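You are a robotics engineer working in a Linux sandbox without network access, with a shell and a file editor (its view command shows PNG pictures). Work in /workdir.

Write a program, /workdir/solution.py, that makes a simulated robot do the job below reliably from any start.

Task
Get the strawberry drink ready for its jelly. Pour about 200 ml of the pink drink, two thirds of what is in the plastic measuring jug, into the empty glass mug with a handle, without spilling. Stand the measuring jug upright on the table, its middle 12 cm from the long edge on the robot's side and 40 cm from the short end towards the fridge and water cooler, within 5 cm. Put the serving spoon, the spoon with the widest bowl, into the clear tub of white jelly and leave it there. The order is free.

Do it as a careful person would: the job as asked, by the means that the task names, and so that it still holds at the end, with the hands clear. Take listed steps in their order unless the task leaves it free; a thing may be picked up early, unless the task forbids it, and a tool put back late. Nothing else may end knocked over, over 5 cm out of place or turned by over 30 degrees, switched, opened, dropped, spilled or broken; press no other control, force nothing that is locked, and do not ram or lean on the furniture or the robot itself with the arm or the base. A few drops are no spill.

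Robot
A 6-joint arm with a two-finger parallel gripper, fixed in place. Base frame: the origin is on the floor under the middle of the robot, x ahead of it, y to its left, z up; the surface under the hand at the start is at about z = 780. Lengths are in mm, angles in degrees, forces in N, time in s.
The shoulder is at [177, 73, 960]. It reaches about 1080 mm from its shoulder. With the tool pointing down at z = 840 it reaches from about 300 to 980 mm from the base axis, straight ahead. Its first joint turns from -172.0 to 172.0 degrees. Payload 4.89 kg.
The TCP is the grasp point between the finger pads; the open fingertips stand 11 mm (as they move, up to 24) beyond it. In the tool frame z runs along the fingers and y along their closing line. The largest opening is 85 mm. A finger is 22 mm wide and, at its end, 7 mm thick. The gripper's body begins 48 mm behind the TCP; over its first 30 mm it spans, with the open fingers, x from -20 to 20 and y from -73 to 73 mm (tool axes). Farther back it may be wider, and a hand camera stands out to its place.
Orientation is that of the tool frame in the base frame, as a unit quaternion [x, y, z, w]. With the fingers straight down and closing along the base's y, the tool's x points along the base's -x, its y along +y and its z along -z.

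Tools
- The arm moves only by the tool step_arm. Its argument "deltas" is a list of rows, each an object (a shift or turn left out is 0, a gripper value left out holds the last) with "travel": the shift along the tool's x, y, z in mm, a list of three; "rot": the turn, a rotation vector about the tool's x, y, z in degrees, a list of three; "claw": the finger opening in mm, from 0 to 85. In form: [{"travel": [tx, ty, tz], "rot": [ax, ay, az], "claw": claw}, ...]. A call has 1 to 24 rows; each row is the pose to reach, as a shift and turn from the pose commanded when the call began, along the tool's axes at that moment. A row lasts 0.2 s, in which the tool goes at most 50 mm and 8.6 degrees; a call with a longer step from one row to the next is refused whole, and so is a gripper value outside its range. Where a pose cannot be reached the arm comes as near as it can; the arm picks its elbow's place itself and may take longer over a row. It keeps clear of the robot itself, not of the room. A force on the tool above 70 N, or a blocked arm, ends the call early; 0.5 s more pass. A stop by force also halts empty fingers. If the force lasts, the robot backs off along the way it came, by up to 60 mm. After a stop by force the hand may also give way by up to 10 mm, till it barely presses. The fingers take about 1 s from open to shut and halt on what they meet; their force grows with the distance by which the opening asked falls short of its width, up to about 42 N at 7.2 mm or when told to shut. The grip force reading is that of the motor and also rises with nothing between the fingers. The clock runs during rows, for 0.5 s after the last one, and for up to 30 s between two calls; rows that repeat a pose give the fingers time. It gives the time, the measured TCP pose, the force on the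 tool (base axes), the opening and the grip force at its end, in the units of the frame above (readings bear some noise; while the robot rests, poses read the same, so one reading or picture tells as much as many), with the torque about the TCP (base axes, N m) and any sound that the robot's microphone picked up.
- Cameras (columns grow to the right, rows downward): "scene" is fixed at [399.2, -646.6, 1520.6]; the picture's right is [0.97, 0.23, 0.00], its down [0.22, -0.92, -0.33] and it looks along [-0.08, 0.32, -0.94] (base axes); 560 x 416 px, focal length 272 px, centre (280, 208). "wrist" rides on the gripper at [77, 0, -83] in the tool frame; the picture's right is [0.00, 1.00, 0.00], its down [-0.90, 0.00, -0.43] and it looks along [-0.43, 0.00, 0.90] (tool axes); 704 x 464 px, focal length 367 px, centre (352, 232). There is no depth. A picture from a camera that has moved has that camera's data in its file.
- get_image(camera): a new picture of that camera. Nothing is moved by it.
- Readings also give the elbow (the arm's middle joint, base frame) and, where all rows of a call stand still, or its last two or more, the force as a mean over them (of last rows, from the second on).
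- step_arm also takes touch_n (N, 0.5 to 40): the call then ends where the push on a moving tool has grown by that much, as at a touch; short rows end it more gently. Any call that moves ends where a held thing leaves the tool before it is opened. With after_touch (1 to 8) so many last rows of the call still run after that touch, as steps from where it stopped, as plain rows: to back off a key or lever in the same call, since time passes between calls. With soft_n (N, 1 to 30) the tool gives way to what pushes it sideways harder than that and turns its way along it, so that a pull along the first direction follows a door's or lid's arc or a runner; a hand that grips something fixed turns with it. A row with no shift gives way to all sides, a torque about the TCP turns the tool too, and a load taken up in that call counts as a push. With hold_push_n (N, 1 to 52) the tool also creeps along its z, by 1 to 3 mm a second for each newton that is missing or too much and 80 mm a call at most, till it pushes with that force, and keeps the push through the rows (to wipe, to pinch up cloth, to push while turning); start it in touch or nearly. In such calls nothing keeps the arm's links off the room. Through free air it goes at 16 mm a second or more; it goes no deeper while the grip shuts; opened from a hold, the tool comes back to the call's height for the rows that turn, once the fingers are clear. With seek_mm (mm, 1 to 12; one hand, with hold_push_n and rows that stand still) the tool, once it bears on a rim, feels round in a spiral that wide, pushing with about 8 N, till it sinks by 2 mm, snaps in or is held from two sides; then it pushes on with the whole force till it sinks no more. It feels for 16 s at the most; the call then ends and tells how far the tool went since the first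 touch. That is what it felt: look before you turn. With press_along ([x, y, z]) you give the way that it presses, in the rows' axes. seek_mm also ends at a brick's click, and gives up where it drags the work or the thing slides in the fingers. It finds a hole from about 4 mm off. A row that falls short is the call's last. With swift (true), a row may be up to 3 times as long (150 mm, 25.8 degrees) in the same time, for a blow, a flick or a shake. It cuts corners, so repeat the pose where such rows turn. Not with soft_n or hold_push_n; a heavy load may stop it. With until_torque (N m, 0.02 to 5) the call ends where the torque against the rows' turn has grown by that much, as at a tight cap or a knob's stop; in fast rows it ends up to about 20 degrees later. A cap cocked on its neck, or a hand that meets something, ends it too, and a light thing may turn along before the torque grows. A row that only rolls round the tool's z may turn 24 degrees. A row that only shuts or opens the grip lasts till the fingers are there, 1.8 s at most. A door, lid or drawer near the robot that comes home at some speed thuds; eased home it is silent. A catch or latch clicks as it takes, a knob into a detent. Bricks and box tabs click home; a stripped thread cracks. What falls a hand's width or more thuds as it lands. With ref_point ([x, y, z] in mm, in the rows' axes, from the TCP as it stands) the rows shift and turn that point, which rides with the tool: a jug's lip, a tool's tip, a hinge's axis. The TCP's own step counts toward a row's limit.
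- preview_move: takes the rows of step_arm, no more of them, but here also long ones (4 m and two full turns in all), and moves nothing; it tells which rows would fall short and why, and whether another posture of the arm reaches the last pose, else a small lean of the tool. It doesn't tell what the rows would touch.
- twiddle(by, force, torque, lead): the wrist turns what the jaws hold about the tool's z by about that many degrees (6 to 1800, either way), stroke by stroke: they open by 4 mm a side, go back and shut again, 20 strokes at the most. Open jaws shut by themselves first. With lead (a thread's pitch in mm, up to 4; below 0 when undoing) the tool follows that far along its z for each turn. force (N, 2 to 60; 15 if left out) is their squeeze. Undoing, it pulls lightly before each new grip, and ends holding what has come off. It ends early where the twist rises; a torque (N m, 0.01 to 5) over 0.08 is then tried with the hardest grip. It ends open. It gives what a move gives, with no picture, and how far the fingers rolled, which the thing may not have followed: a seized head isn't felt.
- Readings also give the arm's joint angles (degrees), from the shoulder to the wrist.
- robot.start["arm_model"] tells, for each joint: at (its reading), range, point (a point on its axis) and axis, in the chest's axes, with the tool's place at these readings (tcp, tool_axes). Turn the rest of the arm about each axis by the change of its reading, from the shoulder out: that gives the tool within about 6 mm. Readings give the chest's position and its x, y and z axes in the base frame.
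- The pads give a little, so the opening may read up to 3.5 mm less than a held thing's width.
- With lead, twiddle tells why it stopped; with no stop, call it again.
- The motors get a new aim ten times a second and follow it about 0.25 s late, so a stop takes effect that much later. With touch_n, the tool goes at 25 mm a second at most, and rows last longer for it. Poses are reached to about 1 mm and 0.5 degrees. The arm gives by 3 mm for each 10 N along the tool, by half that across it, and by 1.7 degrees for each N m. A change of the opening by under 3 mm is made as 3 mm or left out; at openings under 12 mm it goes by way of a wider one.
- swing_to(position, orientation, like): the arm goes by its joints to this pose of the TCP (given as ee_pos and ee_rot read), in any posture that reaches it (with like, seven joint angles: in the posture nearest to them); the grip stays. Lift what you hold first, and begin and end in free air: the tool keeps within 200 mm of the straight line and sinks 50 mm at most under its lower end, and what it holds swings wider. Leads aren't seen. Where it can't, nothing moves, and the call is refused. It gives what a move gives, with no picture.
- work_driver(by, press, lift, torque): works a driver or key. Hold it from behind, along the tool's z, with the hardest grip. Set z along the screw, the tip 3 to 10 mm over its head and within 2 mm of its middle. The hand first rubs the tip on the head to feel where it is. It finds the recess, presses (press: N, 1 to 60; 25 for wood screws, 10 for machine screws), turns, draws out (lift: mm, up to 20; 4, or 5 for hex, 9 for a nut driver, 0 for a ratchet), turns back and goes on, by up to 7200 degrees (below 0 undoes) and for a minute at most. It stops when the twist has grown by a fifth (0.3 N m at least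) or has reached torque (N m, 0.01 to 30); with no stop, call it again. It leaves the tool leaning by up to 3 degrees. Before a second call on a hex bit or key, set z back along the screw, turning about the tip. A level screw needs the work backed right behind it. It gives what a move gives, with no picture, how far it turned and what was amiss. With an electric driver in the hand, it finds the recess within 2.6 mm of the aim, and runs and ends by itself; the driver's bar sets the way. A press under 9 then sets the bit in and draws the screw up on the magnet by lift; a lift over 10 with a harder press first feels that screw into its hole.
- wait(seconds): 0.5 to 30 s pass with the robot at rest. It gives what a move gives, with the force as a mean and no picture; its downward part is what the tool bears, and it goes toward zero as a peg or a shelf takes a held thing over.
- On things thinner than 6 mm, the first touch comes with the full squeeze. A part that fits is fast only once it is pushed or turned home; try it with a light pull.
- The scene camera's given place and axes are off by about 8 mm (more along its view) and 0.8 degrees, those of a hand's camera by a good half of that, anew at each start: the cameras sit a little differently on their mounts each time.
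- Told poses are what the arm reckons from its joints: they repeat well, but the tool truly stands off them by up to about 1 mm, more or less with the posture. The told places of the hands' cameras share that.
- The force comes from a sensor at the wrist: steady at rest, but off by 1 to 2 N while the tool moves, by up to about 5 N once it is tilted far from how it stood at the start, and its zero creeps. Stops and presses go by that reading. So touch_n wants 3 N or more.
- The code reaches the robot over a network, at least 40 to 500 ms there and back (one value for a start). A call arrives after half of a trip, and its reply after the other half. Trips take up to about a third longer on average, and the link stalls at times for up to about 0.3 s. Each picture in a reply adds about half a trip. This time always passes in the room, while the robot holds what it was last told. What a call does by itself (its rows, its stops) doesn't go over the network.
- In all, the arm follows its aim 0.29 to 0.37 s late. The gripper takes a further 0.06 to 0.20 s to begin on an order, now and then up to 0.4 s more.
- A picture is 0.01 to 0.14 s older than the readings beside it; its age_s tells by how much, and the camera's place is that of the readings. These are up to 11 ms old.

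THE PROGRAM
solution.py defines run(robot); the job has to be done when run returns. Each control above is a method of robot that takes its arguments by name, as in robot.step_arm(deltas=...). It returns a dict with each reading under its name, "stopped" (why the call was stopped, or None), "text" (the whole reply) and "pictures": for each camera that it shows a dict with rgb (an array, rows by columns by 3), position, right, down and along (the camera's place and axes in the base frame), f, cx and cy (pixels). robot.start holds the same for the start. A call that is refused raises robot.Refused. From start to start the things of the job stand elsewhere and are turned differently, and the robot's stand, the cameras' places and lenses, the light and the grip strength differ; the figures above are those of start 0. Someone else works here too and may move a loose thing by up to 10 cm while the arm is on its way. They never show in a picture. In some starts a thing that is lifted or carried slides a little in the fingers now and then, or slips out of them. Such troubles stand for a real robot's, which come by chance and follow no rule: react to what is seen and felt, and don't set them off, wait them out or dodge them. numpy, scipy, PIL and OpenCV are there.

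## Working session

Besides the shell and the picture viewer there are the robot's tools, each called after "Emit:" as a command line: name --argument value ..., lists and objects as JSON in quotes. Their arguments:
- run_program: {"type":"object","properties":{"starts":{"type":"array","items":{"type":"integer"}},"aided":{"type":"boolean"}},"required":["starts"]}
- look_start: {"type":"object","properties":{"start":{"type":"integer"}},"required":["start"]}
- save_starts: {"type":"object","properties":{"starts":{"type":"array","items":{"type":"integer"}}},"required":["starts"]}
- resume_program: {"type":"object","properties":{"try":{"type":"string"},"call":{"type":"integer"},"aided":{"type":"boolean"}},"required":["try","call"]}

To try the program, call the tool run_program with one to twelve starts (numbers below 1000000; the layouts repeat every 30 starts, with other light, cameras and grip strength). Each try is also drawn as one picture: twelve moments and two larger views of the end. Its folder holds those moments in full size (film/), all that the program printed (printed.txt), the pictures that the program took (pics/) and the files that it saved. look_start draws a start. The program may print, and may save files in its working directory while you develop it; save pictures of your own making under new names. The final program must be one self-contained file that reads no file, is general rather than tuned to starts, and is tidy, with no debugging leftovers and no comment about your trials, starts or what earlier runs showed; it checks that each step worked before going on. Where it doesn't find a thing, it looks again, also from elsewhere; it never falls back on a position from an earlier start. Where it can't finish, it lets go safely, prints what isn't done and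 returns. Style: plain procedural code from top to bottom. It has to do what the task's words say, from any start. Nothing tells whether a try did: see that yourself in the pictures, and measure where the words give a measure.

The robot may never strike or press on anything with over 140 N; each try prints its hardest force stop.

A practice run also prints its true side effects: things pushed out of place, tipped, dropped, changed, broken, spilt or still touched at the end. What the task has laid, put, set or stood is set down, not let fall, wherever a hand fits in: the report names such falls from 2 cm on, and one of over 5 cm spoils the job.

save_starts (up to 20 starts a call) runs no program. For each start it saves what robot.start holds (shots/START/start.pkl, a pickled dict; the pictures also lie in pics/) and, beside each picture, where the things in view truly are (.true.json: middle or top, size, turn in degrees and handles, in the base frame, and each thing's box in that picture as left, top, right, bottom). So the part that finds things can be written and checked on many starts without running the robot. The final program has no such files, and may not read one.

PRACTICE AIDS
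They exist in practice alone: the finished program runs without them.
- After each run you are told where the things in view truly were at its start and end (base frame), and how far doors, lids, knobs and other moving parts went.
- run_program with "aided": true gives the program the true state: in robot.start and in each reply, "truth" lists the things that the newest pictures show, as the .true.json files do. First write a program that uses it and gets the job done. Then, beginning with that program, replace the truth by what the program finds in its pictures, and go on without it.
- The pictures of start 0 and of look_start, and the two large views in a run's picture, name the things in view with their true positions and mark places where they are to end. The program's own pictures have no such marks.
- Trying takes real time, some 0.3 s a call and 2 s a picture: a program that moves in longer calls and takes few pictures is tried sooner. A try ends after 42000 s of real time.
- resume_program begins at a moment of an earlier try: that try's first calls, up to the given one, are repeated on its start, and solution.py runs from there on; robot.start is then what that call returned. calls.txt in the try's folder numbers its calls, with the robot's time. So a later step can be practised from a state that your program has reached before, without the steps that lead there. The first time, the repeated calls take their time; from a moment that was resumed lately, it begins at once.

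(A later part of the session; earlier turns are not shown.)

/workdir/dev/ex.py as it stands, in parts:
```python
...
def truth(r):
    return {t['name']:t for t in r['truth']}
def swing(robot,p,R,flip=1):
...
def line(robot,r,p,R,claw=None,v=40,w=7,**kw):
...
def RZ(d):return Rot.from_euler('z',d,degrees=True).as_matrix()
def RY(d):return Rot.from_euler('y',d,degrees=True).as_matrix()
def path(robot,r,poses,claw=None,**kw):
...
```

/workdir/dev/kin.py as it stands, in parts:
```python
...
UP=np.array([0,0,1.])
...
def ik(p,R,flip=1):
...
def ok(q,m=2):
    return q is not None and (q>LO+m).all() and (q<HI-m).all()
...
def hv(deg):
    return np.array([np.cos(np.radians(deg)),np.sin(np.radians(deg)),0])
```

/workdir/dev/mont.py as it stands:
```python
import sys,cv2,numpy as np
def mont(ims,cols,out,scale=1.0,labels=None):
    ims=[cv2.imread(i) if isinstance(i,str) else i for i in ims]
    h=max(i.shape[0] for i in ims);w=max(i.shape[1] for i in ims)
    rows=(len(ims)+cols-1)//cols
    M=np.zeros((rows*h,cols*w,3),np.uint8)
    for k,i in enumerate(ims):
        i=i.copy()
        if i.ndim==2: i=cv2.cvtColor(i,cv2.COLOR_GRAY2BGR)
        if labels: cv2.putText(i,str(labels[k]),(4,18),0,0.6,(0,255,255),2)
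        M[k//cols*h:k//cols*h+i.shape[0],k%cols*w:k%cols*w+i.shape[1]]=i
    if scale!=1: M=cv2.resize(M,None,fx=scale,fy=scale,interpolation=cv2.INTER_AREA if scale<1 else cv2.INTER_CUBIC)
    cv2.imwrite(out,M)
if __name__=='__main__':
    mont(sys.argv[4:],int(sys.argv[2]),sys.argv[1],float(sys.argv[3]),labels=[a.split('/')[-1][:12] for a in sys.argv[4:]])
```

```bash
cd /workdir && head -40 runs/004_start0/printed.txt; f=(runs/004_start0/pics/*wrist.png); python3 dev/mont.py view/a.png 3 0.9 ${f[@]:1:9}
```

```text
at 3.7 [625.9, -329.9, 874.9] F [0.4, -0.1, 0.5] T [0.01, 0.09, 0.06] w 60.5 0.0 [-47.2, 26.8, 0.0, 101.4, 135.0, 76.3, -63.3] []
tare 6.4 [625.9, -329.9, 875.1] F [0.25, -0.21, 0.37] T [0.04, 0.08, 0.06] w 60.5 0.1 [-47.2, 26.8, 0.0, 101.4, 135.0, 76.3, -63.3] []
shut 8.1 [625.8, -329.9, 875.1] F [0.1, -0.23, 0.6] T [0.22, 0.17, 0.07] w 22.1 41.5 [-47.2, 26.8, 0.0, 101.5, 135.0, 76.3, -63.4] []
lift 9.8 [624.6, -329.9, 905.9] F [0.4, 0.2, -3.6] T [-0.1, 0.24, 0.01] w 22.1 41.6 [-47.1, 24.3, 0.0, 99.6, 130.4, 76.9, -63.3] []
    {'name': 'measuring jug', 'centre': [697.0, -308.0, 865.0], 'size': [173.0, 120.0, 145.0], 'yaw': -163.0, 'tilt': 13, 'foot_top_z': [774.0, 956.0], 'handles': [[624.0, -330.0, 890.0]]}
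hold 12.4 [624.4, -330.0, 905.7] F [0.11, -0.16, -3.59] T [-0.07, 0.26, 0.06] w 22.1 41.7 [-47.3, 24.2, 0.0, 100.0, 130.9, 76.4, -63.5] []
hold 14.9 [624.4, -330.0, 905.7] F [0.35, -0.12, -3.42] T [-0.03, 0.28, 0.07] w 22.1 41.6 [-47.3, 24.2, 0.0, 100.0, 131.0, 76.3, -63.5] []
hold 17.5 [624.5, -330.1, 905.9] F [-0.04, -0.19, -1.9] T [-0.01, 0.1, 0.06] w 22.1 41.9 [-47.3, 24.2, 0.0, 99.9, 130.9, 76.3, -63.6] []
hold 20.0 [624.5, -330.1, 905.9] F [-0.49, -0.34, -0.79] T [-0.01, 0.08, 0.04] w 22.1 41.8 [-47.3, 24.2, 0.0, 100.0, 130.9, 76.3, -63.6] []
hold 22.6 [624.5, -330.1, 905.9] F [-0.44, -0.31, -0.82] T [-0.01, 0.09, 0.05] w 22.1 41.4 [-47.3, 24.2, 0.0, 100.0, 130.9, 76.3, -63.6] []
hold 25.1 [624.5, -330.1, 905.9] F [-0.46, -0.34, -0.77] T [0.03, 0.02, 0.06] w 22.1 41.9 [-47.3, 24.2, 0.0, 100.0, 130.9, 76.3, -63.6] []
    {'name': 'measuring jug', 'centre': [697.0, -308.0, 865.0], 'size': [173.0, 120.0, 145.0], 'yaw': -163.0, 'tilt': 13, 'foot_top_z': [774.0, 955.0], 'handles': [[624.0, -331.0, 890.0]]}
lift 27.4 [626.0, -328.8, 1044.1] F [0.5, -0.4, -4.4] T [0.02, 0.21, 0.06] w 22.1 41.7 [-47.1, 16.5, 0.0, 88.4, 111.6, 76.6, -63.3] []
[-38.81886829  33.50508745  61.05712227  90.29181871 104.39267525
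 106.72057599] [-59.44599396  23.95838813  81.27935202 101.51609394  50.14451796
  84.20433834] [-70.03914302  25.54530351  81.01738382  77.46875081  28.92357016
  57.5536472 ]
over 35.6 [658.3, -385.2, 1042.9] F [1.0, 0.2, -0.4] T [-0.23, -0.05, 0.16] w 22.1 41.9 [-38.6, 33.6, 0.0, 60.9, 90.1, 104.8, 107.0] []
    {'name': 'measuring jug', 'centre': [626.0, -410.0, 952.0], 'size': [173.0, 120.0, 145.0], 'yaw': 37.0, 'tilt': 59, 'foot_top_z': [839.0, 1064.0], 'handles': [[655.0, -388.0, 1024.0]]}
upright 38.3 [658.3, -385.3, 1042.9] F [1.3, 0.31, -0.23] T [-0.27, 0.06, 0.12] w 22.1 41.9 [-38.6, 33.6, 0.0, 60.8, 90.1, 104.8, 107.0] []
ref 46.4 [632.8, -403.5, 1057.4] F [0.07, -0.34, -0.87] T [-0.05, 0.13, 0.12] w 22.1 41.8 [-59.6, 23.8, 0.0, 81.0, 100.8, 49.8, 84.1] []
ref 48.9 [632.8, -403.5, 1057.4] F [0.07, -0.32, -0.85] T [-0.08, 0.17, 0.13] w 22.1 42.0 [-59.6, 23.8, 0.0, 81.0, 100.8, 49.8, 84.1] []
    {'name': 'measuring jug', 'centre': [675.0, -375.0, 972.0], 'size': [173.0, 120.0, 145.0], 'yaw': -146.0, 'tilt': 113, 'foot_top_z': [864.0, 1081.0], 'handles': [[643.0, -396.0, 1043.0]]}
 th 62 55.3 [621.4, -411.0, 1063.5] F [0.18, -0.31, -0.51] T [-0.12, 0.23, 0.15] w 22.1 42.0 [-62.6, 23.5, 0.0, 82.5, 98.2, 43.5, 79.2] []
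 th 62 56.9 [621.4, -411.0, 1063.5] F [0.15, -0.27, -0.56] T [-0.12, 0.23, 0.14] w 22.1 41.7 [-62.6, 23.5, 0.0, 82.5, 98.2, 43.5, 79.2] []
 th 62 58.4 [621.4, -411.0, 1063.5] F [0.17, -0.26, -0.54] T [-0.08, 0.22, 0.18] w 22.1 41.9 [-62.6, 23.5, 0.0, 82.5, 98.2, 43.5, 79.2] []
    {'name': 'measuring jug', 'centre': [672.0, -377.0, 985.0], 'size': [173.0, 120.0, 145.0], 'yaw': -146.0, 'tilt': 120, 'foot_top_z': [873.0, 1097.0], 'handles': [[633.0, -403.0, 1051.0]]}
ref 63.9 [634.0, -402.3, 1058.1] F [-0.3, -0.27, -0.57] T [-0.1, 0.12, 0.09] w 22.1 41.4 [-59.5, 23.9, 0.0, 80.6, 100.5, 49.9, 83.9] []
 th 65 70.2 [617.0, -414.8, 1066.0] F [0.12, -0.12, -0.35] T [-0.14, 0.28, 0.15] w 22.1 42.3 [-63.8, 23.6, 0.0, 82.8, 96.5, 40.9, 76.9] []
 th 65 71.7 [617.0, -414.8, 1066.1] F [0.09, -0.15, -0.33] T [-0.13, 0.25, 0.14] w 22.1 41.6 [-63.8, 23.6, 0.0, 82.8, 96.5, 40.9, 76.9] []
 th 65 73.3 [617.0, -414.8, 1066.0] F [0.1, -0.2, -0.34] T [-0.18, 0.27, 0.09] w 22.1 41.9 [-63.8, 23.6, 0.0, 82.8, 96.5, 40.9, 76.9] []
    {'name': 'measuring jug', 'centre': [670.0, -379.0, 990.0], 'size': [173.0, 120.0, 145.0], 'yaw': -146.0, 'tilt': 123, 'foot_top_z': [878.0, 1103.0], 'handles': [[629.0, -406.0, 1054.0]]}
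ref 78.7 [633.2, -403.3, 1058.1] F [-0.2, -0.36, -0.57] T [-0.07, 0.13, 0.1] w 22.1 41.6 [-59.5, 24.0, 0.0, 80.4, 100.2, 50.2, 84.0] []
 th 68 85.0 [611.4, -418.7, 1068.6] F [0.13, -0.02, -0.28] T [-0.13, 0.25, 0.15] w 22.1 41.3 [-65.2, 23.8, 0.0, 82.9, 93.8, 38.0, 73.3] []
 th 68 86.5 [611.4, -418.7, 1068.6] F [0.09, -0.01, -0.3] T [-0.17, 0.27, 0.13] w 22.1 42.2 [-65.2, 23.8, 0.0, 82.9, 93.8, 38.0, 73.3] []
 th 68 88.0 [611.4, -418.7, 1068.6] F [0.09, 0.0, -0.27] T [-0.17, 0.27, 0.12] w 22.1 42.2 [-65.2, 23.8, 0.0, 82.9, 93.8, 38.0, 73.3] []
    {'name': 'measuring jug', 'centre': [668.0, -380.0, 997.0], 'size': [173.0, 120.0, 145.0], 'yaw': -146.0, 'tilt': 126, 'foot_top_z': [883.0, 1110.0], 'handles': [[624.0, -410.0, 1058.0]]}
ref 93.4 [633.2, -402.5, 1058.6] F [-0.01, -0.37, -0.64] T [-0.08, 0.15, 0.11] w 22.1 42.5 [-59.5, 23.8, 0.0, 80.8, 100.6, 50.1, 84.1] []
 th 71 99.7 [605.1, -422.6, 1070.6] F [0.11, 0.14, -0.23] T [-0.2, 0.27, 0.08] w 22.1 41.7 [-66.4, 24.0, 0.0, 82.8, 90.9, 35.8, 70.4] []
 th 71 101.3 [605.1, -422.6, 1070.6] F [0.09, 0.13, -0.2] T [-0.19, 0.3, 0.13] w 22.1 42.1 [-66.4, 24.0, 0.0, 82.8, 90.9, 35.8, 70.4] []
```

View /workdir/view/a.png

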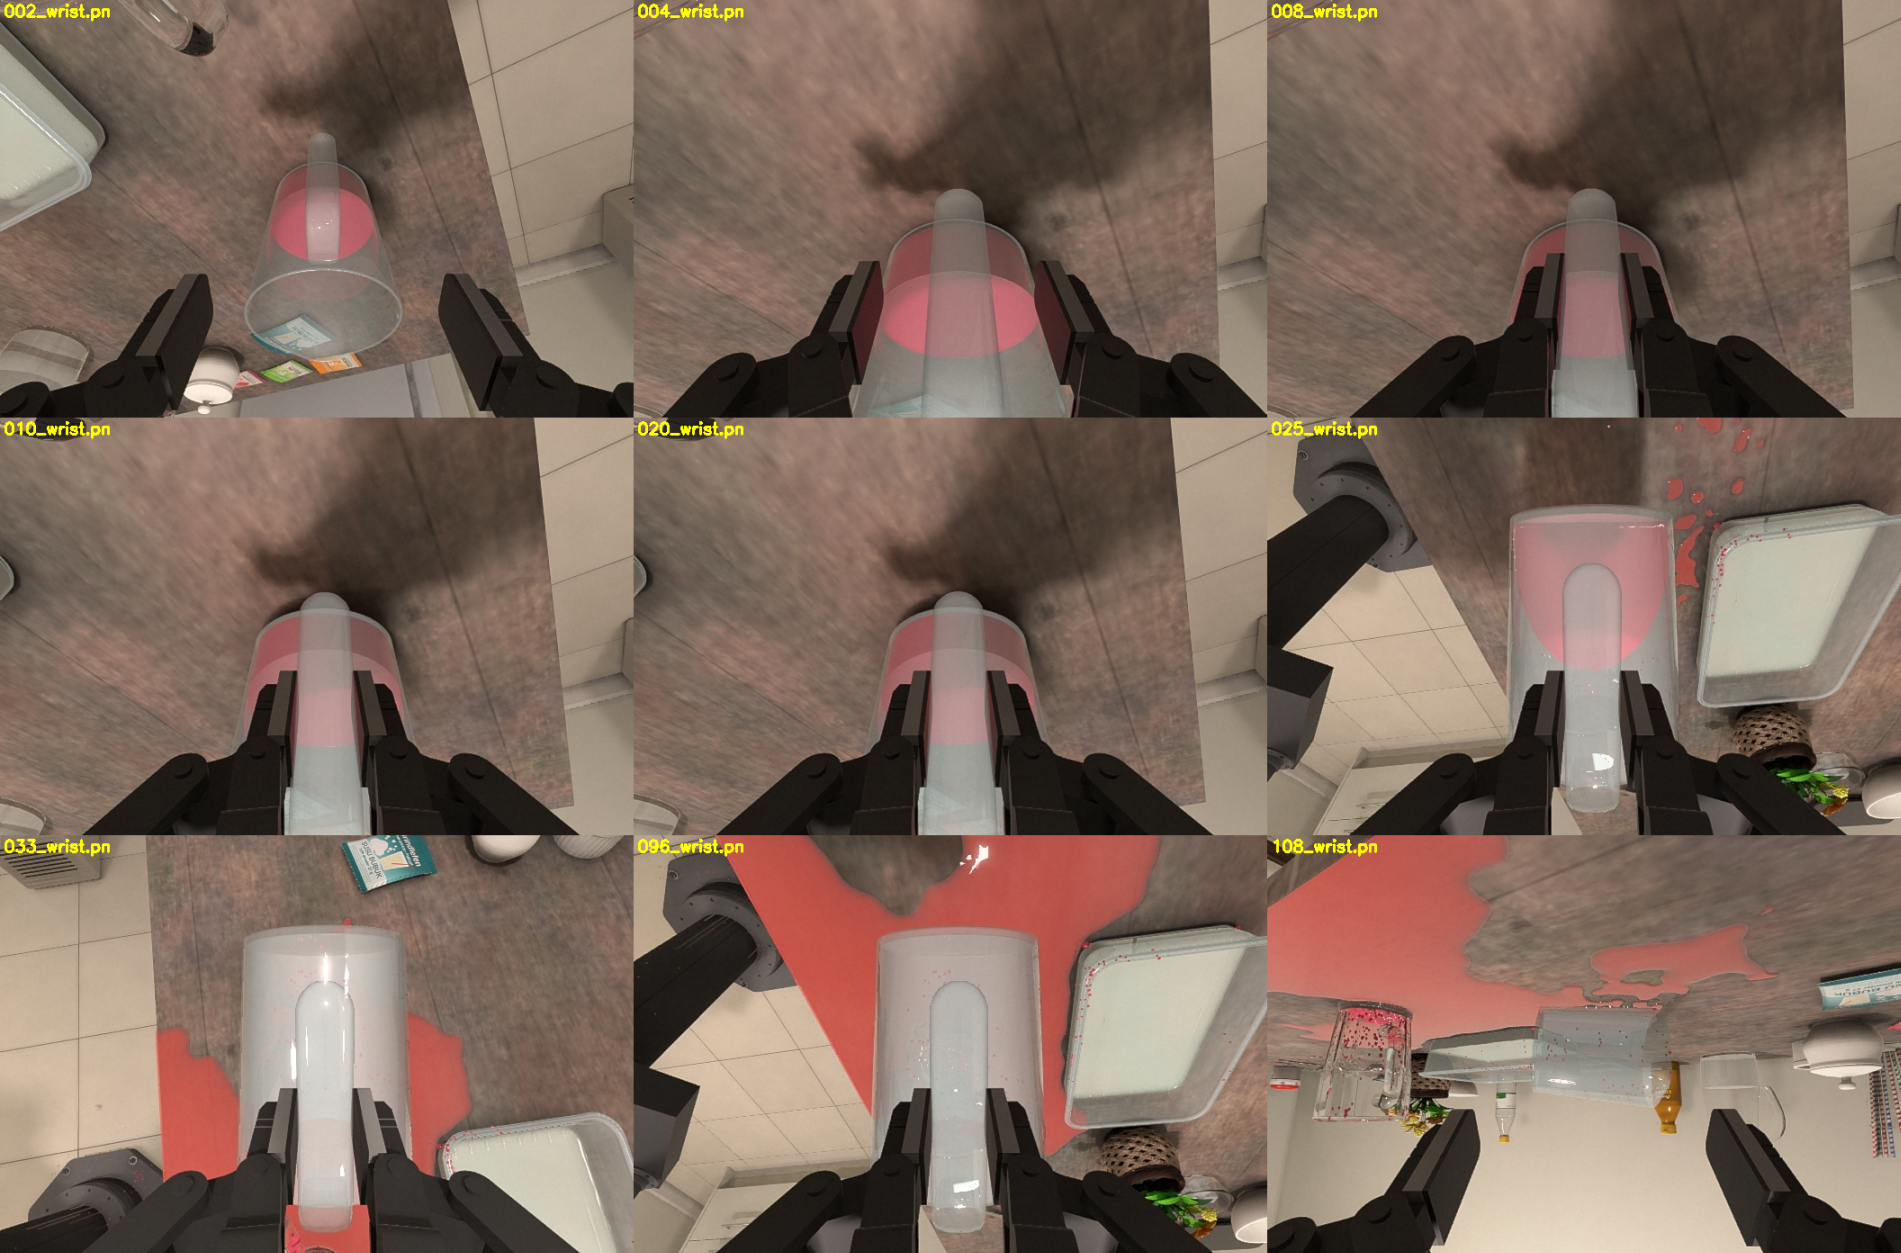

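View /workdir/runs/004_start0/film.png

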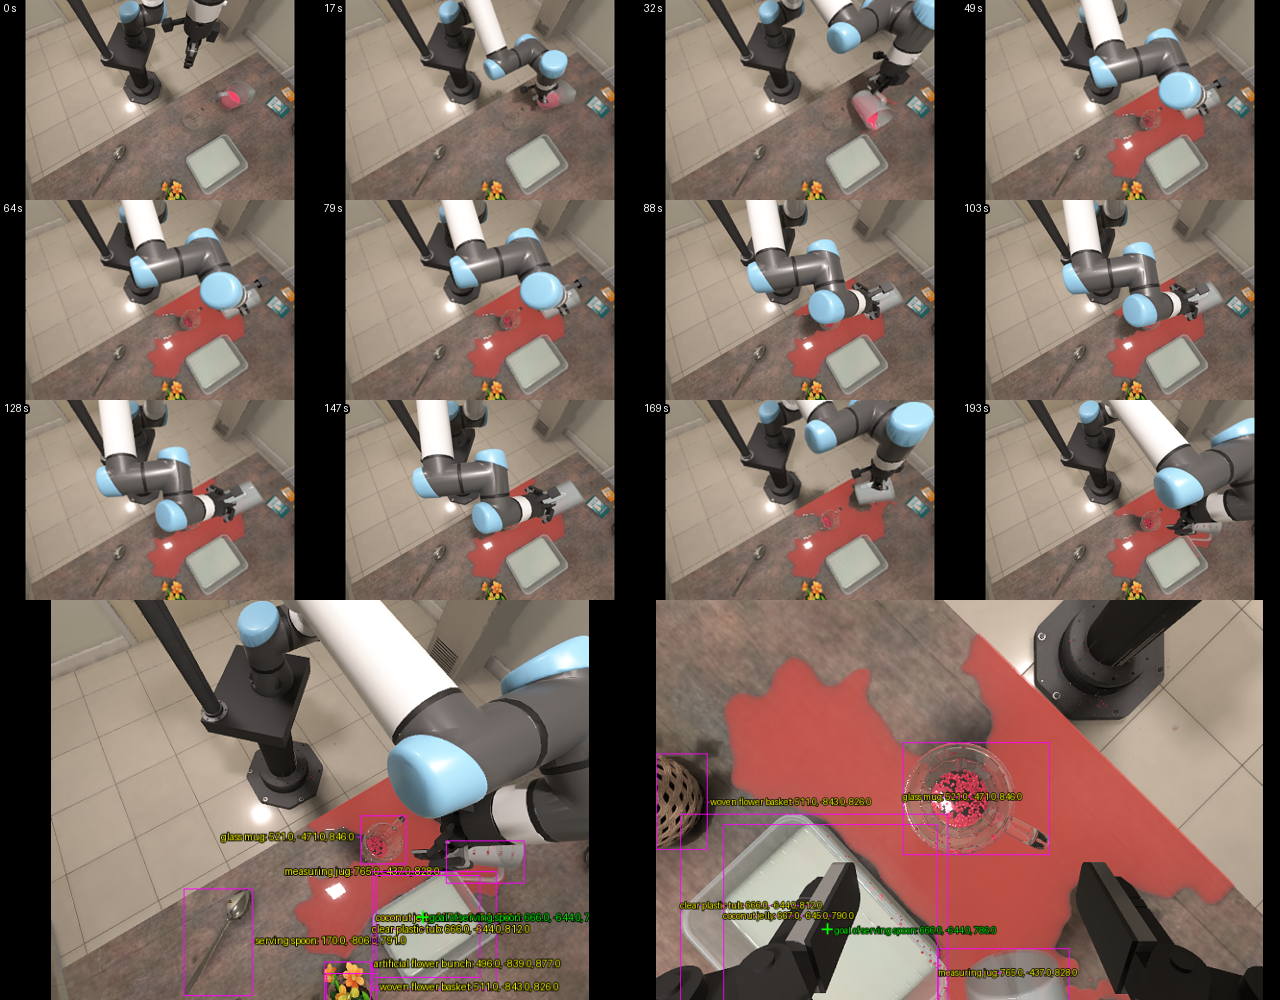

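```bash
cd /workdir && cat > solution.py <<'E'
import sys,os,pickle
sys.path.insert(0,'/workdir/dev')
from ex import *
def run(robot):
    T=truth(robot.start)
    D=np.diag([1,-1,-1.])
    G=[(f'lean{l} z{z}',np.array([x,0,z]),RY(l)@D,50) for l,x,z in [(0,95,95),(30,95,85),(45,95,85),(60,95,85),(45,99,89),(75,95,85),(0,80,137),(0,86,125),(30,88,125)]]
    G+=[(f'rim{a} z{z}',RZ(a)@np.array([58,0,z]),RZ(a)@RZ(-90)@D,30) for a,z in [(30,130),(30,115),(90,125)]]
    for name,Gp,GR,op in G:
        jy=T['measuring jug']['yaw'];j=np.array(T['measuring jug']['centre'])-16.5*hv(jy);j[2]=780
        p,R=j+RZ(jy)@Gp,RZ(jy)@GR
        if not ok(ik(p,R)):R=R@RZ(180)
        r=swing(robot,p-R[:,2]*100+UP*100,R)
        if r is None:continue
        r=line(robot,r,p-R[:,2]*70,R,claw=op)
        r=line(robot,r,p,R,claw=op,v=20)
        r=robot.wait(seconds=1);F0=np.array(r['mean force']);T0=np.array(r['torque'])
        r=robot.step_arm(deltas=[{'claw':0}])
        r=line(robot,r,p+UP*25,R,v=6)
        r=robot.wait(seconds=3)
        T=truth(robot.get_image(camera='wrist'))
        print(name,'t',r['time'],'w',r['gripper_width'],r['grip_force'],'F',np.round(r['mean force']-F0,2),'T',np.round(RZ(-jy)@(r['torque']-T0),2),T.get('measuring jug'))
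        r=line(robot,r,p,R,v=6)
        r=robot.step_arm(deltas=[{'claw':op}])
        r=line(robot,r,p-R[:,2]*70,R,v=20)
        r=line(robot,r,p-R[:,2]*100+UP*100,R)
        T=truth(robot.get_image(camera='scene'))
E
```

```text
(no output)
```

Emit:
run_program --starts '[1]' --aided true

```text
start 1: the program ran to its end; ended at 248 s after 156 calls; force stops 0; side effects: none; picture: runs/005_start1/film.png
truly, at the start (base frame, mm): measuring jug middle [684.0, -205.0, 852.0], turned 123.0 degrees; glass mug middle [510.0, -283.0, 846.0], turned -34.0 degrees; table front strip top [442.0, -442.0, 780.0], turned -135.0 degrees; serving spoon middle [301.0, -564.0, 791.0], turned 112.0 degrees; clear plastic tub middle [624.0, -552.0, 812.0], turned -74.0 degrees
truly, at the end (base frame, mm): measuring jug middle [670.0, -199.0, 852.0], turned 117.0 degrees; glass mug middle [510.0, -283.0, 846.0], turned -34.0 degrees; table front strip top [442.0, -442.0, 780.0], turned -135.0 degrees; serving spoon middle [301.0, -564.0, 791.0], turned 112.0 degrees; clear plastic tub middle [624.0, -552.0, 812.0], turned -74.0 degrees; coconut jelly middle [623.0, -552.0, 790.0]
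me': 'measuring jug', 'centre': [683.0, -206.0, 864.0], 'size': [173.0, 120.0, 145.0], 'yaw': 122.0, 'tilt': 10, 'foot_top_z': [777.0, 951.0], 'handles': [[642.0, -140.0, 885.0]]}
lean60 z85 t 75.5 w 21.6 30.9 F [ 0.01  0.   -4.65] T [ 0.07 -0.35 -0.07] {'name': 'measuring jug', 'centre': [683.0, -204.0, 871.0], 'size': [173.0, 120.0, 145.0], 'yaw': 122.0, 'tilt': 4, 'foot_top_z': [793.0, 950.0], 'handles': [[640.0, -137.0, 884.0]]}
lean45 z89 t 95.8 w 21.6 30.9 F [-0.26 -0.24 -4.79] T [-0.04 -0.39 -0.01] {'name': 'measuring jug', 'centre': [682.0, -203.0, 864.0], 'size': [173.0, 120.0, 145.0], 'yaw': 122.0, 'tilt': 10, 'foot_top_z': [777.0, 950.0], 'handles': [[641.0, -137.0, 885.0]]}
lean75 z85 t 116.6 w 21.6 30.9 F [ 0.17  0.25 -4.8 ] T [ 0.01 -0.41 -0.08] {'name': 'measuring jug', 'centre': [682.0, -202.0, 875.0], 'size': [173.0, 120.0, 145.0], 'yaw': 122.0, 'tilt': 1, 'foot_top_z': [800.0, 950.0], 'handles': [[640.0, -134.0, 884.0]]}
lean0 z137 t 138.9 w 21.6 30.5 F [ 0.58 -0.13 -5.03] T [ 0.08 -0.39 -0.01] {'name': 'measuring jug', 'centre': [680.0, -199.0, 874.0], 'size': [173.0, 120.0, 145.0], 'yaw': 122.0, 'tilt': 3, 'foot_top_z': [797.0, 951.0], 'handles': [[637.0, -131.0, 885.0]]}
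lean0 z125 t 159.2 w 22.0 30.9 F [-0.14 -0.45 -2.86] T [-0.06 -0.04 -0.04] {'name': 'measuring jug', 'centre': [676.0, -194.0, 863.0], 'size': [173.0, 120.0, 145.0], 'yaw': 122.0, 'tilt': 11, 'foot_top_z': [776.0, 950.0], 'handles': [[635.0, -128.0, 885.0]]}
lean30 z125 t 179.3 w 21.6 30.6 F [ 0.04 -0.09 -5.29] T [ 0.03 -0.3  -0.04] {'name': 'measuring jug', 'centre': [677.0, -197.0, 872.0], 'size': [173.0, 120.0, 145.0], 'yaw': 122.0, 'tilt': 4, 'foot_top_z': [794.0, 950.0], 'handles': [[635.0, -129.0, 885.0]]}
rim30 z130 t 199.9 w 4.0 28.2 F [ 0.04 -0.36 -5.01] T [ 0.08 -0.24 -0.02] {'name': 'measuring jug', 'centre': [672.0, -194.0, 871.0], 'size': [173.0, 120.0, 145.0], 'yaw': 121.0, 'tilt': 6, 'foot_top_z': [789.0, 954.0], 'handles': [[632.0, -126.0, 886.0]]}
rim30 z115 t 219.6 w 4.0 28.1 F [ 0.02 -0.27 -5.32] T [ 0.05 -0.24 -0.04] {'name': 'measuring jug', 'centre': [670.0, -192.0, 871.0], 'size': [173.0, 120.0, 145.0], 'yaw': 119.0, 'tilt': 6, 'foot_top_z': [788.0, 954.0], 'handles': [[631.0, -123.0, 886.0]]}
rim90 z125 t 241.0 w 5.3 29.6 F [-0.31 -0.4  -4.73] T [ 0.17  0.06 -0.04] {'name': 'measuring jug', 'centre': [668.0, -198.0, 870.0], 'size': [173.0, 120.0, 145.0], 'yaw': 117.0, 'tilt': 6, 'foot_top_z': [791.0, 949.0], 'handles': [[633.0, -126.0, 878.0]]}
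```

```bash
cd /workdir && cut -c1-210 runs/005_start1/printed.txt | sed "s/'name': 'measuring jug', //; s/'size': \[173.0, 120.0, 145.0\],//"; f=(runs/005_start1/pics/*wrist.png); python3 dev/mont.py view/a.png 4 0.7 ${f[@]:1:12}
```

```text
lean0 z95 t 15.2 w 22.9 30.6 F [-0.02 -0.04 -5.13] T [ 0.   -0.4  -0.04] {'centre': [684.0, -204.0, 876.0],  'yaw': 123.0, 'tilt': 0, 'foot_top_z': [803.0,
lean30 z85 t 35.4 w 22.0 30.7 F [ 0.03  0.25 -3.43] T [ 0.05 -0.1  -0.06] {'centre': [684.0, -206.0, 863.0],  'yaw': 122.0, 'tilt': 11, 'foot_top_z': [775.
lean45 z85 t 55.2 w 21.6 30.4 F [-0.14  0.63 -5.12] T [ 0.   -0.28 -0.03] {'centre': [683.0, -206.0, 864.0],  'yaw': 122.0, 'tilt': 10, 'foot_top_z': [777.
lean60 z85 t 75.5 w 21.6 30.9 F [ 0.01  0.   -4.65] T [ 0.07 -0.35 -0.07] {'centre': [683.0, -204.0, 871.0],  'yaw': 122.0, 'tilt': 4, 'foot_top_z': [793.0
lean45 z89 t 95.8 w 21.6 30.9 F [-0.26 -0.24 -4.79] T [-0.04 -0.39 -0.01] {'centre': [682.0, -203.0, 864.0],  'yaw': 122.0, 'tilt': 10, 'foot_top_z': [777.
lean75 z85 t 116.6 w 21.6 30.9 F [ 0.17  0.25 -4.8 ] T [ 0.01 -0.41 -0.08] {'centre': [682.0, -202.0, 875.0],  'yaw': 122.0, 'tilt': 1, 'foot_top_z': [800.
lean0 z137 t 138.9 w 21.6 30.5 F [ 0.58 -0.13 -5.03] T [ 0.08 -0.39 -0.01] {'centre': [680.0, -199.0, 874.0],  'yaw': 122.0, 'tilt': 3, 'foot_top_z': [797.
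lean0 z125 t 159.2 w 22.0 30.9 F [-0.14 -0.45 -2.86] T [-0.06 -0.04 -0.04] {'centre': [676.0, -194.0, 863.0],  'yaw': 122.0, 'tilt': 11, 'foot_top_z': [776
lean30 z125 t 179.3 w 21.6 30.6 F [ 0.04 -0.09 -5.29] T [ 0.03 -0.3  -0.04] {'centre': [677.0, -197.0, 872.0],  'yaw': 122.0, 'tilt': 4, 'foot_top_z': [794
rim30 z130 t 199.9 w 4.0 28.2 F [ 0.04 -0.36 -5.01] T [ 0.08 -0.24 -0.02] {'centre': [672.0, -194.0, 871.0],  'yaw': 121.0, 'tilt': 6, 'foot_top_z': [789.0
rim30 z115 t 219.6 w 4.0 28.1 F [ 0.02 -0.27 -5.32] T [ 0.05 -0.24 -0.04] {'centre': [670.0, -192.0, 871.0],  'yaw': 119.0, 'tilt': 6, 'foot_top_z': [788.0
rim90 z125 t 241.0 w 5.3 29.6 F [-0.31 -0.4  -4.73] T [ 0.17  0.06 -0.04] {'centre': [668.0, -198.0, 870.0],  'yaw': 117.0, 'tilt': 6, 'foot_top_z': [791.0
```

View /workdir/view/a.png

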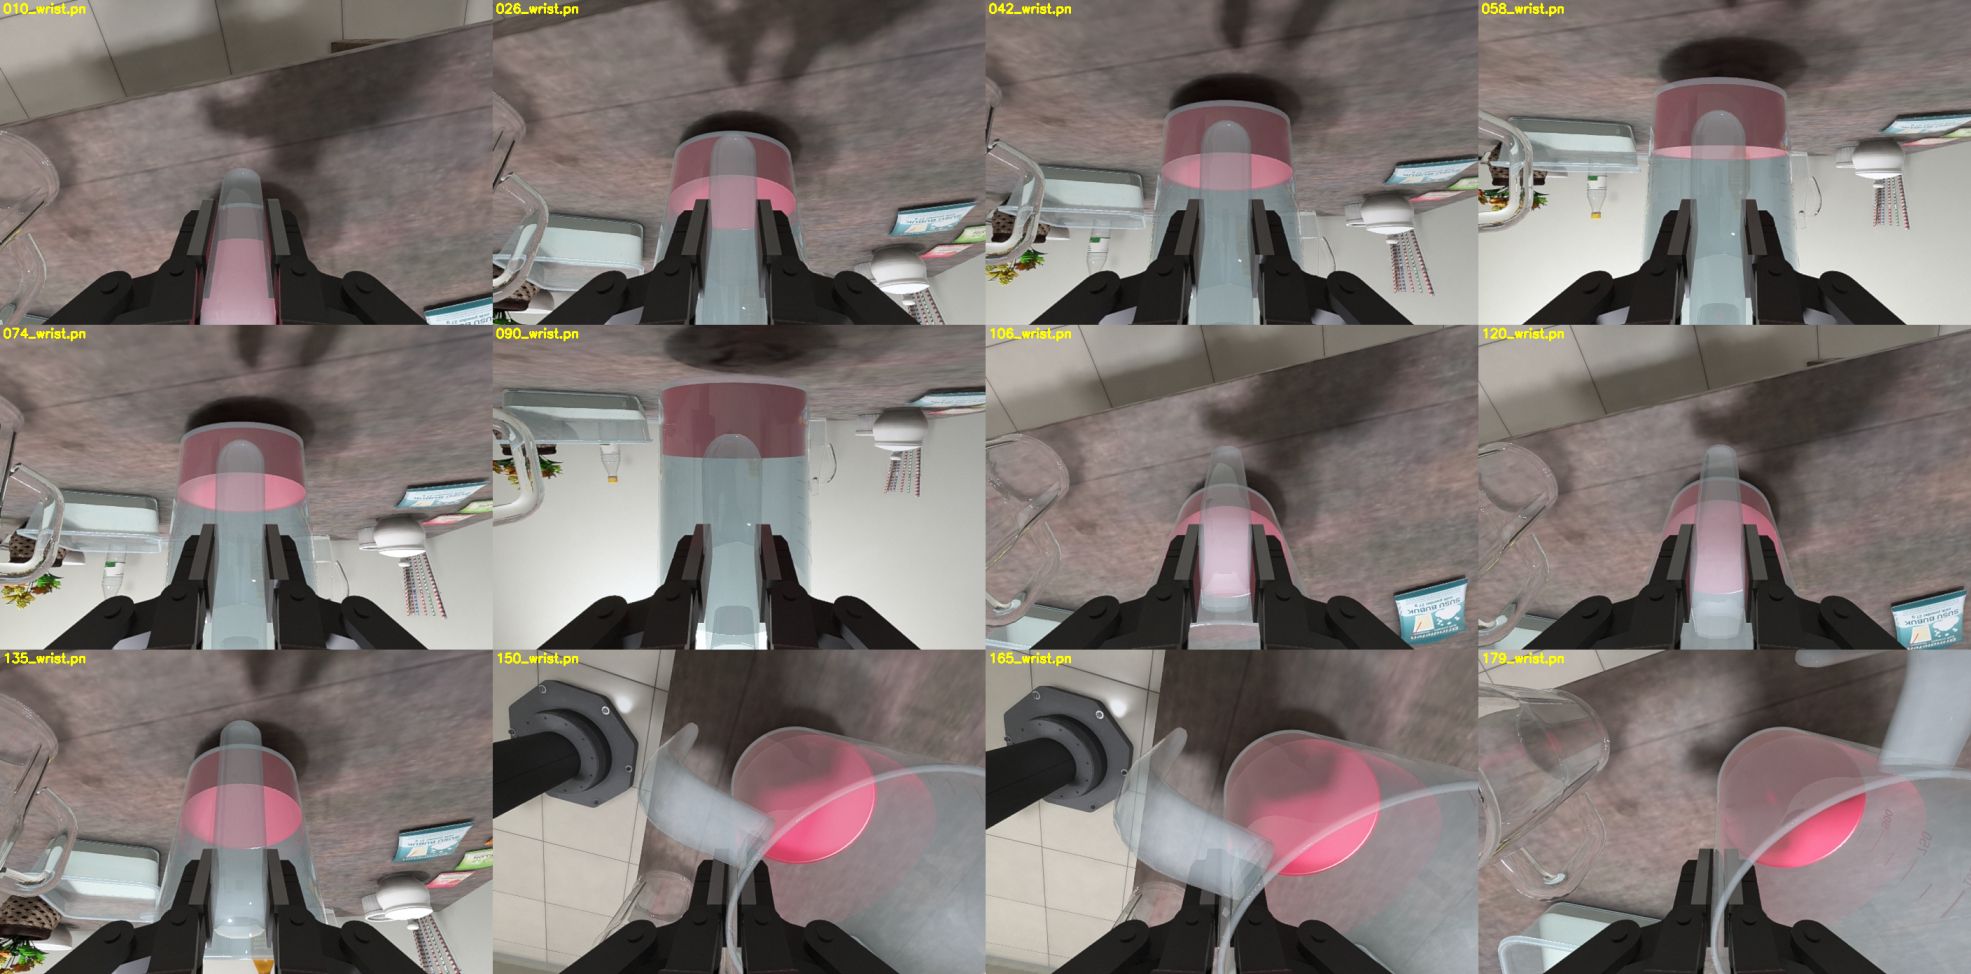

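```bash
cd /workdir && cat > solution.py <<'E'
import sys,os,pickle
sys.path.insert(0,'/workdir/dev')
from ex import *
def run(robot):
    T=truth(robot.start)
    D=np.diag([1,-1,-1.])
    G=[(f'lean{l} x{x} z{z}',np.array([x,0,z]),RY(l)@D,50) for l,x,z in [(0,95,95),(0,91,95),(0,87,95),(0,99,95),(0,95,102),(0,91,102),(0,95,110),(6,95,95),(-8,95,95),(0,93,91),(0,75,137),(0,75,145)]]
    for name,Gp,GR,op in G:
        jy=T['measuring jug']['yaw'];j=np.array(T['measuring jug']['centre'])-16.5*hv(jy);j[2]=780
        p,R=j+RZ(jy)@Gp,RZ(jy)@GR
        r=swing(robot,p+UP*90,R)
        if r is None:continue
        r=line(robot,r,p,R,claw=op,v=20)
        r=robot.wait(seconds=1);F0=np.array(r['mean force']);T0=np.array(r['torque'])
        r=robot.step_arm(deltas=[{'claw':0}])
        r=line(robot,r,p+UP*25,R,v=6)
        r=robot.wait(seconds=2)
        T=truth(robot.get_image(camera='wrist'));t=T['measuring jug']
        print(name,'t',r['time'],'w',r['gripper_width'],r['grip_force'],'F',np.round(r['mean force']-F0,2),'T',np.round(RZ(-jy)@(r['torque']-T0),2),t['tilt'],t['foot_top_z'])
        r=line(robot,r,p,R,v=6)
        out=[]
        for d in (2,4,6,8,10):
            r=line(robot,r,p-UP*d,R,v=1)
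            out.append((round(r['wrist_force'][2]-F0[2],1),round((RZ(-jy)@(r['torque']-T0))[1],2),r['gripper_width']))
            if r['stopped'] or out[-1][0]>35:break
        print('     ',[tuple(map(float,o)) for o in out])
        r=line(robot,r,p,R,v=3)
        r=robot.step_arm(deltas=[{'claw':op}])
        r=line(robot,r,p+UP*90,R,v=20)
        T=truth(robot.get_image(camera='scene'))
E
```

```text
(no output)
```

Emit:
run_program --starts '[1,0]' --aided true

```text
start 1: the program ran to its end; ended at 303 s after 191 calls; force stops 3, the hardest at 92 N; side effects: none; picture: runs/006_start1/film.png
truly, at the start (base frame, mm): measuring jug middle [684.0, -205.0, 852.0], turned 123.0 degrees; glass mug middle [510.0, -283.0, 846.0], turned -34.0 degrees; table front strip top [442.0, -442.0, 780.0], turned -135.0 degrees; serving spoon middle [301.0, -564.0, 791.0], turned 112.0 degrees; clear plastic tub middle [624.0, -552.0, 812.0], turned -74.0 degrees
truly, at the end (base frame, mm): measuring jug middle [734.0, -261.0, 852.0], turned 127.0 degrees; glass mug middle [510.0, -283.0, 846.0], turned -34.0 degrees; table front strip top [442.0, -442.0, 780.0], turned -135.0 degrees; serving spoon middle [301.0, -564.0, 791.0], turned 112.0 degrees; clear plastic tub middle [624.0, -552.0, 812.0], turned -74.0 degrees; milk powder sachet middle [997.0, -191.0, 786.0], turned -127.0 degrees; coconut jelly middle [623.0, -552.0, 790.0]; milk powder sachet tear strip middle [1043.0, -225.0, 784.0], turned -127.0 degrees; orange drink sachet middle [1068.0, -92.0, 784.0], turned -141.0 degrees; sugar bowl lid middle [1107.0, -307.0, 856.0], turned -115.0 degrees
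lean0 x95 z95 t 12.9 w 22.9 30.5 F [ 0.07 -0.02 -4.69] T [ 0.08 -0.45 -0.02] 0 [804.0, 950.0]
      [(2.8, -0.14, 22.9), (11.4, -0.02, 22.9), (25.5, 0.23, 22.9), (41.8, 0.58, 22.9)]
lean0 x91 z95 t 36.6 w 22.9 30.6 F [-0.03 -0.13 -5.1 ] T [ 0.04 -0.44 -0.03] 0 [804.0, 949.0]
      [(1.8, -0.33, 22.9), (11.2, -0.19, 22.9), (23.8, 0.12, 22.9), (41.4, 0.36, 22.9)]
lean0 x87 z95 t 62.5 w 22.9 30.2 F [-0.04  0.27 -4.55] T [ 0.03 -0.3  -0.02] 0 [804.0, 950.0]
      [(-0.0, -0.18, 22.9), (8.4, 0.14, 22.9), (18.8, 0.39, 22.9), (37.0, 0.5, 22.9)]
lean0 x99 z95 t 87.6 w 22.4 30.9 F [-0.16  0.22 -4.35] T [-0.03 -0.38 -0.04] 0 [804.0, 951.0]
      [(-0.2, -0.13, 22.4), (6.9, -0.0, 22.4), (19.9, 0.36, 22.4), (34.9, 0.8, 22.4), (55.0, 1.19, 22.4)]
lean0 x95 z102 t 114.0 w 22.0 30.5 F [-0.49  0.13 -2.44] T [-0.02  0.03 -0.03] 11 [775.0, 951.0]
      [(4.6, 0.07, 22.0), (11.4, 0.0, 22.0), (10.9, 0.07, 22.0), (9.9, 0.15, 22.0), (8.9, 0.14, 22.0)]
lean0 x91 z102 t 138.6 w 22.0 31.1 F [ 0.42  0.1  -3.01] T [ 0.05 -0.05 -0.02] 11 [775.0, 950.0]
      [(7.6, -0.04, 22.0), (16.1, -0.08, 22.0), (9.0, -0.04, 22.0), (8.3, -0.02, 22.0), (9.2, 0.17, 22.0)]
lean0 x95 z110 t 163.6 w 22.0 30.8 F [ 0.13  0.4  -2.99] T [ 0.08 -0.08 -0.02] 10 [776.0, 948.0]
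      [(4.2, 0.17, 22.0), (13.0, 0.04, 22.0), (10.3, -0.03, 22.0), (8.4, 0.13, 22.0), (7.4, -0.05, 22.0)]
lean6 x95 z95 t 188.8 w 22.4 30.7 F [-0.06 -0.38 -5.32] T [-0.08 -0.36  0.  ] 0 [805.0, 951.0]
      [(-1.6, -0.29, 22.4), (6.2, -0.14, 22.4), (16.1, 0.2, 22.4), (29.6, 0.57, 22.4), (47.4, 0.79, 22.4)]
lean-8 x95 z95 t 215.7 w 23.5 30.4 F [ 0.01 -0.01 -4.51] T [ 0.01 -0.37 -0.01] 1 [804.0, 951.0]
      [(0.1, -0.14, 23.5), (8.6, 0.14, 23.5), (20.1, 0.34, 23.5), (35.2, 0.72, 23.5)]
lean0 x93 z91 t 241.0 w 25.3 20.4 F [ 0.45 -0.11 -0.65] T [ 0.1  -0.02 -0.04] 2 [779.0, 930.0]
      [(42.6, 0.55, 21.1)]
lean0 x75 z137 t 263.8 w 21.6 31.0 F [ 0.16 -0.18 -4.92] T [-0.04 -0.37 -0.02] 2 [798.0, 951.0]
      [(8.4, 0.2, 21.6), (14.2, -0.02, 21.6), (27.0, -0.17, 21.6), (37.2, -0.11, 21.6)]
STOP stopped in row 5: the held thing left the tool; the commanded pose is now the measured one
lean0 x75 z145 t 290.5 w 0.0 25.0 F [-0.06  0.39 -0.24] T [ 0.03  0.05 -0.03] 0 [780.0, 925.0]
STOP stopped in row 13: the force on the tool passed its limit at 71 N (the readings are from after the stop); the commanded pose is now the measured one
      [(6.6, -0.02, 0.0)]

start 0: the program ran to its end; ended at 301 s after 197 calls; force stops 1, the hardest at 92 N; side effects: none; picture: runs/006_start0/film.png
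truly, at the start (base frame, mm): measuring jug middle [700.0, -307.0, 852.0], turned -163.0 degrees; glass mug middle [525.0, -467.0, 846.0], turned 59.0 degrees; table front strip top [442.0, -513.0, 780.0], turned -135.0 degrees; serving spoon middle [170.0, -806.0, 791.0], turned 74.0 degrees; clear plastic tub middle [666.0, -644.0, 812.0], turned 43.0 degrees
truly, at the end (base frame, mm): measuring jug middle [791.0, -290.0, 852.0], turned 174.0 degrees; glass mug middle [525.0, -467.0, 846.0], turned 59.0 degrees; table front strip top [442.0, -513.0, 780.0], turned -135.0 degrees; serving spoon middle [170.0, -806.0, 791.0], turned 74.0 degrees; clear plastic tub middle [666.0, -644.0, 812.0], turned 43.0 degrees; milk powder sachet middle [997.0, -261.0, 786.0], turned -127.0 degrees; milk powder sachet tear strip middle [1043.0, -296.0, 784.0], turned -127.0 degrees; orange drink sachet middle [1068.0, -162.0, 784.0], turned -141.0 degrees; coconut jelly middle [666.0, -645.0, 790.0]; orange drink sachet tear strip middle [1094.0, -195.0, 784.0], turned -141.0 degrees; sugar bowl middle [1107.0, -378.0, 812.0], turned -115.0 degrees; melon drink sachet middle [1130.0, -242.0, 784.0], turned -124.0 degrees
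lean0 x95 z95 t 10.6 w 22.9 40.7 F [ 0.05 -0.13 -5.21] T [-0.03 -0.5  -0.01] 1 [804.0, 951.0]
      [(2.4, -0.1, 22.9), (10.8, 0.03, 22.9), (21.0, 0.32, 22.9), (36.4, 0.71, 22.9)]
lean0 x91 z95 t 34.2 w 23.1 42.4 F [-0.03 -0.18 -5.37] T [ 0.01 -0.42 -0.02] 0 [804.0, 950.0]
      [(1.2, -0.23, 23.1), (9.2, 0.08, 23.1), (20.5, 0.25, 23.1), (36.6, 0.68, 23.1)]
lean0 x87 z95 t 59.2 w 22.9 41.6 F [-0.06 -0.21 -4.96] T [-0.01 -0.39 -0.03] 0 [803.0, 949.0]
      [(3.8, -0.08, 22.9), (12.1, 0.06, 22.9), (26.7, 0.39, 22.9), (44.2, 0.68, 22.9)]
lean0 x99 z95 t 83.5 w 22.9 41.4 F [ 0.24 -0.05 -5.15] T [ 0.07 -0.4  -0.02] 0 [804.0, 950.0]
      [(-0.5, -0.21, 22.9), (8.7, -0.12, 22.9), (18.8, 0.17, 22.9), (34.9, 0.56, 22.9), (51.3, 1.11, 22.9)]
lean0 x95 z102 t 109.5 w 22.1 41.8 F [-0.4  -0.38 -3.62] T [-0.06 -0.16 -0.02] 11 [775.0, 951.0]
      [(4.4, -0.11, 22.1), (10.7, 0.09, 22.1), (13.3, 0.22, 22.1), (12.1, 0.02, 22.1), (12.1, 0.17, 22.1)]
lean0 x91 z102 t 134.2 w 22.1 41.5 F [ 0.61 -0.05 -3.6 ] T [-0.01 -0.12 -0.01] 11 [775.0, 951.0]
      [(3.4, 0.05, 22.1), (10.8, -0.03, 22.1), (20.4, -0.1, 22.1), (18.6, 0.15, 22.1), (21.0, 0.3, 22.1)]
lean0 x95 z110 t 160.1 w 22.1 41.9 F [ 0.03  0.18 -3.89] T [ 0.1  -0.19  0.  ] 10 [775.0, 949.0]
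      [(5.1, 0.13, 22.1), (12.0, 0.11, 22.1), (21.0, -0.03, 22.1), (11.3, 0.1, 22.1), (4.6, 0.09, 22.1)]
lean6 x95 z95 t 186.1 w 22.5 41.3 F [ 0.27 -0.05 -4.88] T [ 0.02 -0.41 -0.02] 1 [804.0, 950.0]
      [(1.7, -0.03, 22.5), (10.9, 0.15, 22.5), (19.6, 0.39, 22.5), (35.7, 0.85, 22.5)]
lean-8 x95 z95 t 210.7 w 23.9 41.0 F [ 0.04 -0.56 -4.86] T [-0.06 -0.53  0.01] 0 [805.0, 951.0]
      [(-2.8, -0.45, 23.9), (6.5, -0.17, 23.9), (13.8, -0.03, 23.9), (28.4, 0.3, 23.9), (44.5, 0.77, 23.9)]
lean0 x93 z91 t 236.6 w 24.4 41.5 F [-0.06  0.17 -5.45] T [ 0.01 -0.43 -0.01] 0 [803.0, 949.0]
      [(1.7, -0.24, 24.4), (9.6, 0.04, 24.4), (21.7, 0.15, 24.4), (35.6, 0.44, 24.4)]
lean0 x75 z137 t 260.6 w 21.6 42.1 F [-0.36 -0.11 -5.04] T [-0.02 -0.25 -0.01] 0 [803.0, 949.0]
      [(3.8, -0.06, 21.6), (11.8, 0.13, 21.6), (23.2, 0.08, 21.6), (39.9, 0.01, 21.6)]
lean0 x75 z145 t 285.7 w 21.6 42.2 F [ 0.31  0.05 -5.09] T [ 0.01 -0.42 -0.02] 0 [804.0, 950.0]
      [(3.2, 0.12, 21.6), (11.4, 0.16, 21.6), (22.6, 0.1, 21.6), (37.9, -0.11, 21.6)]
```

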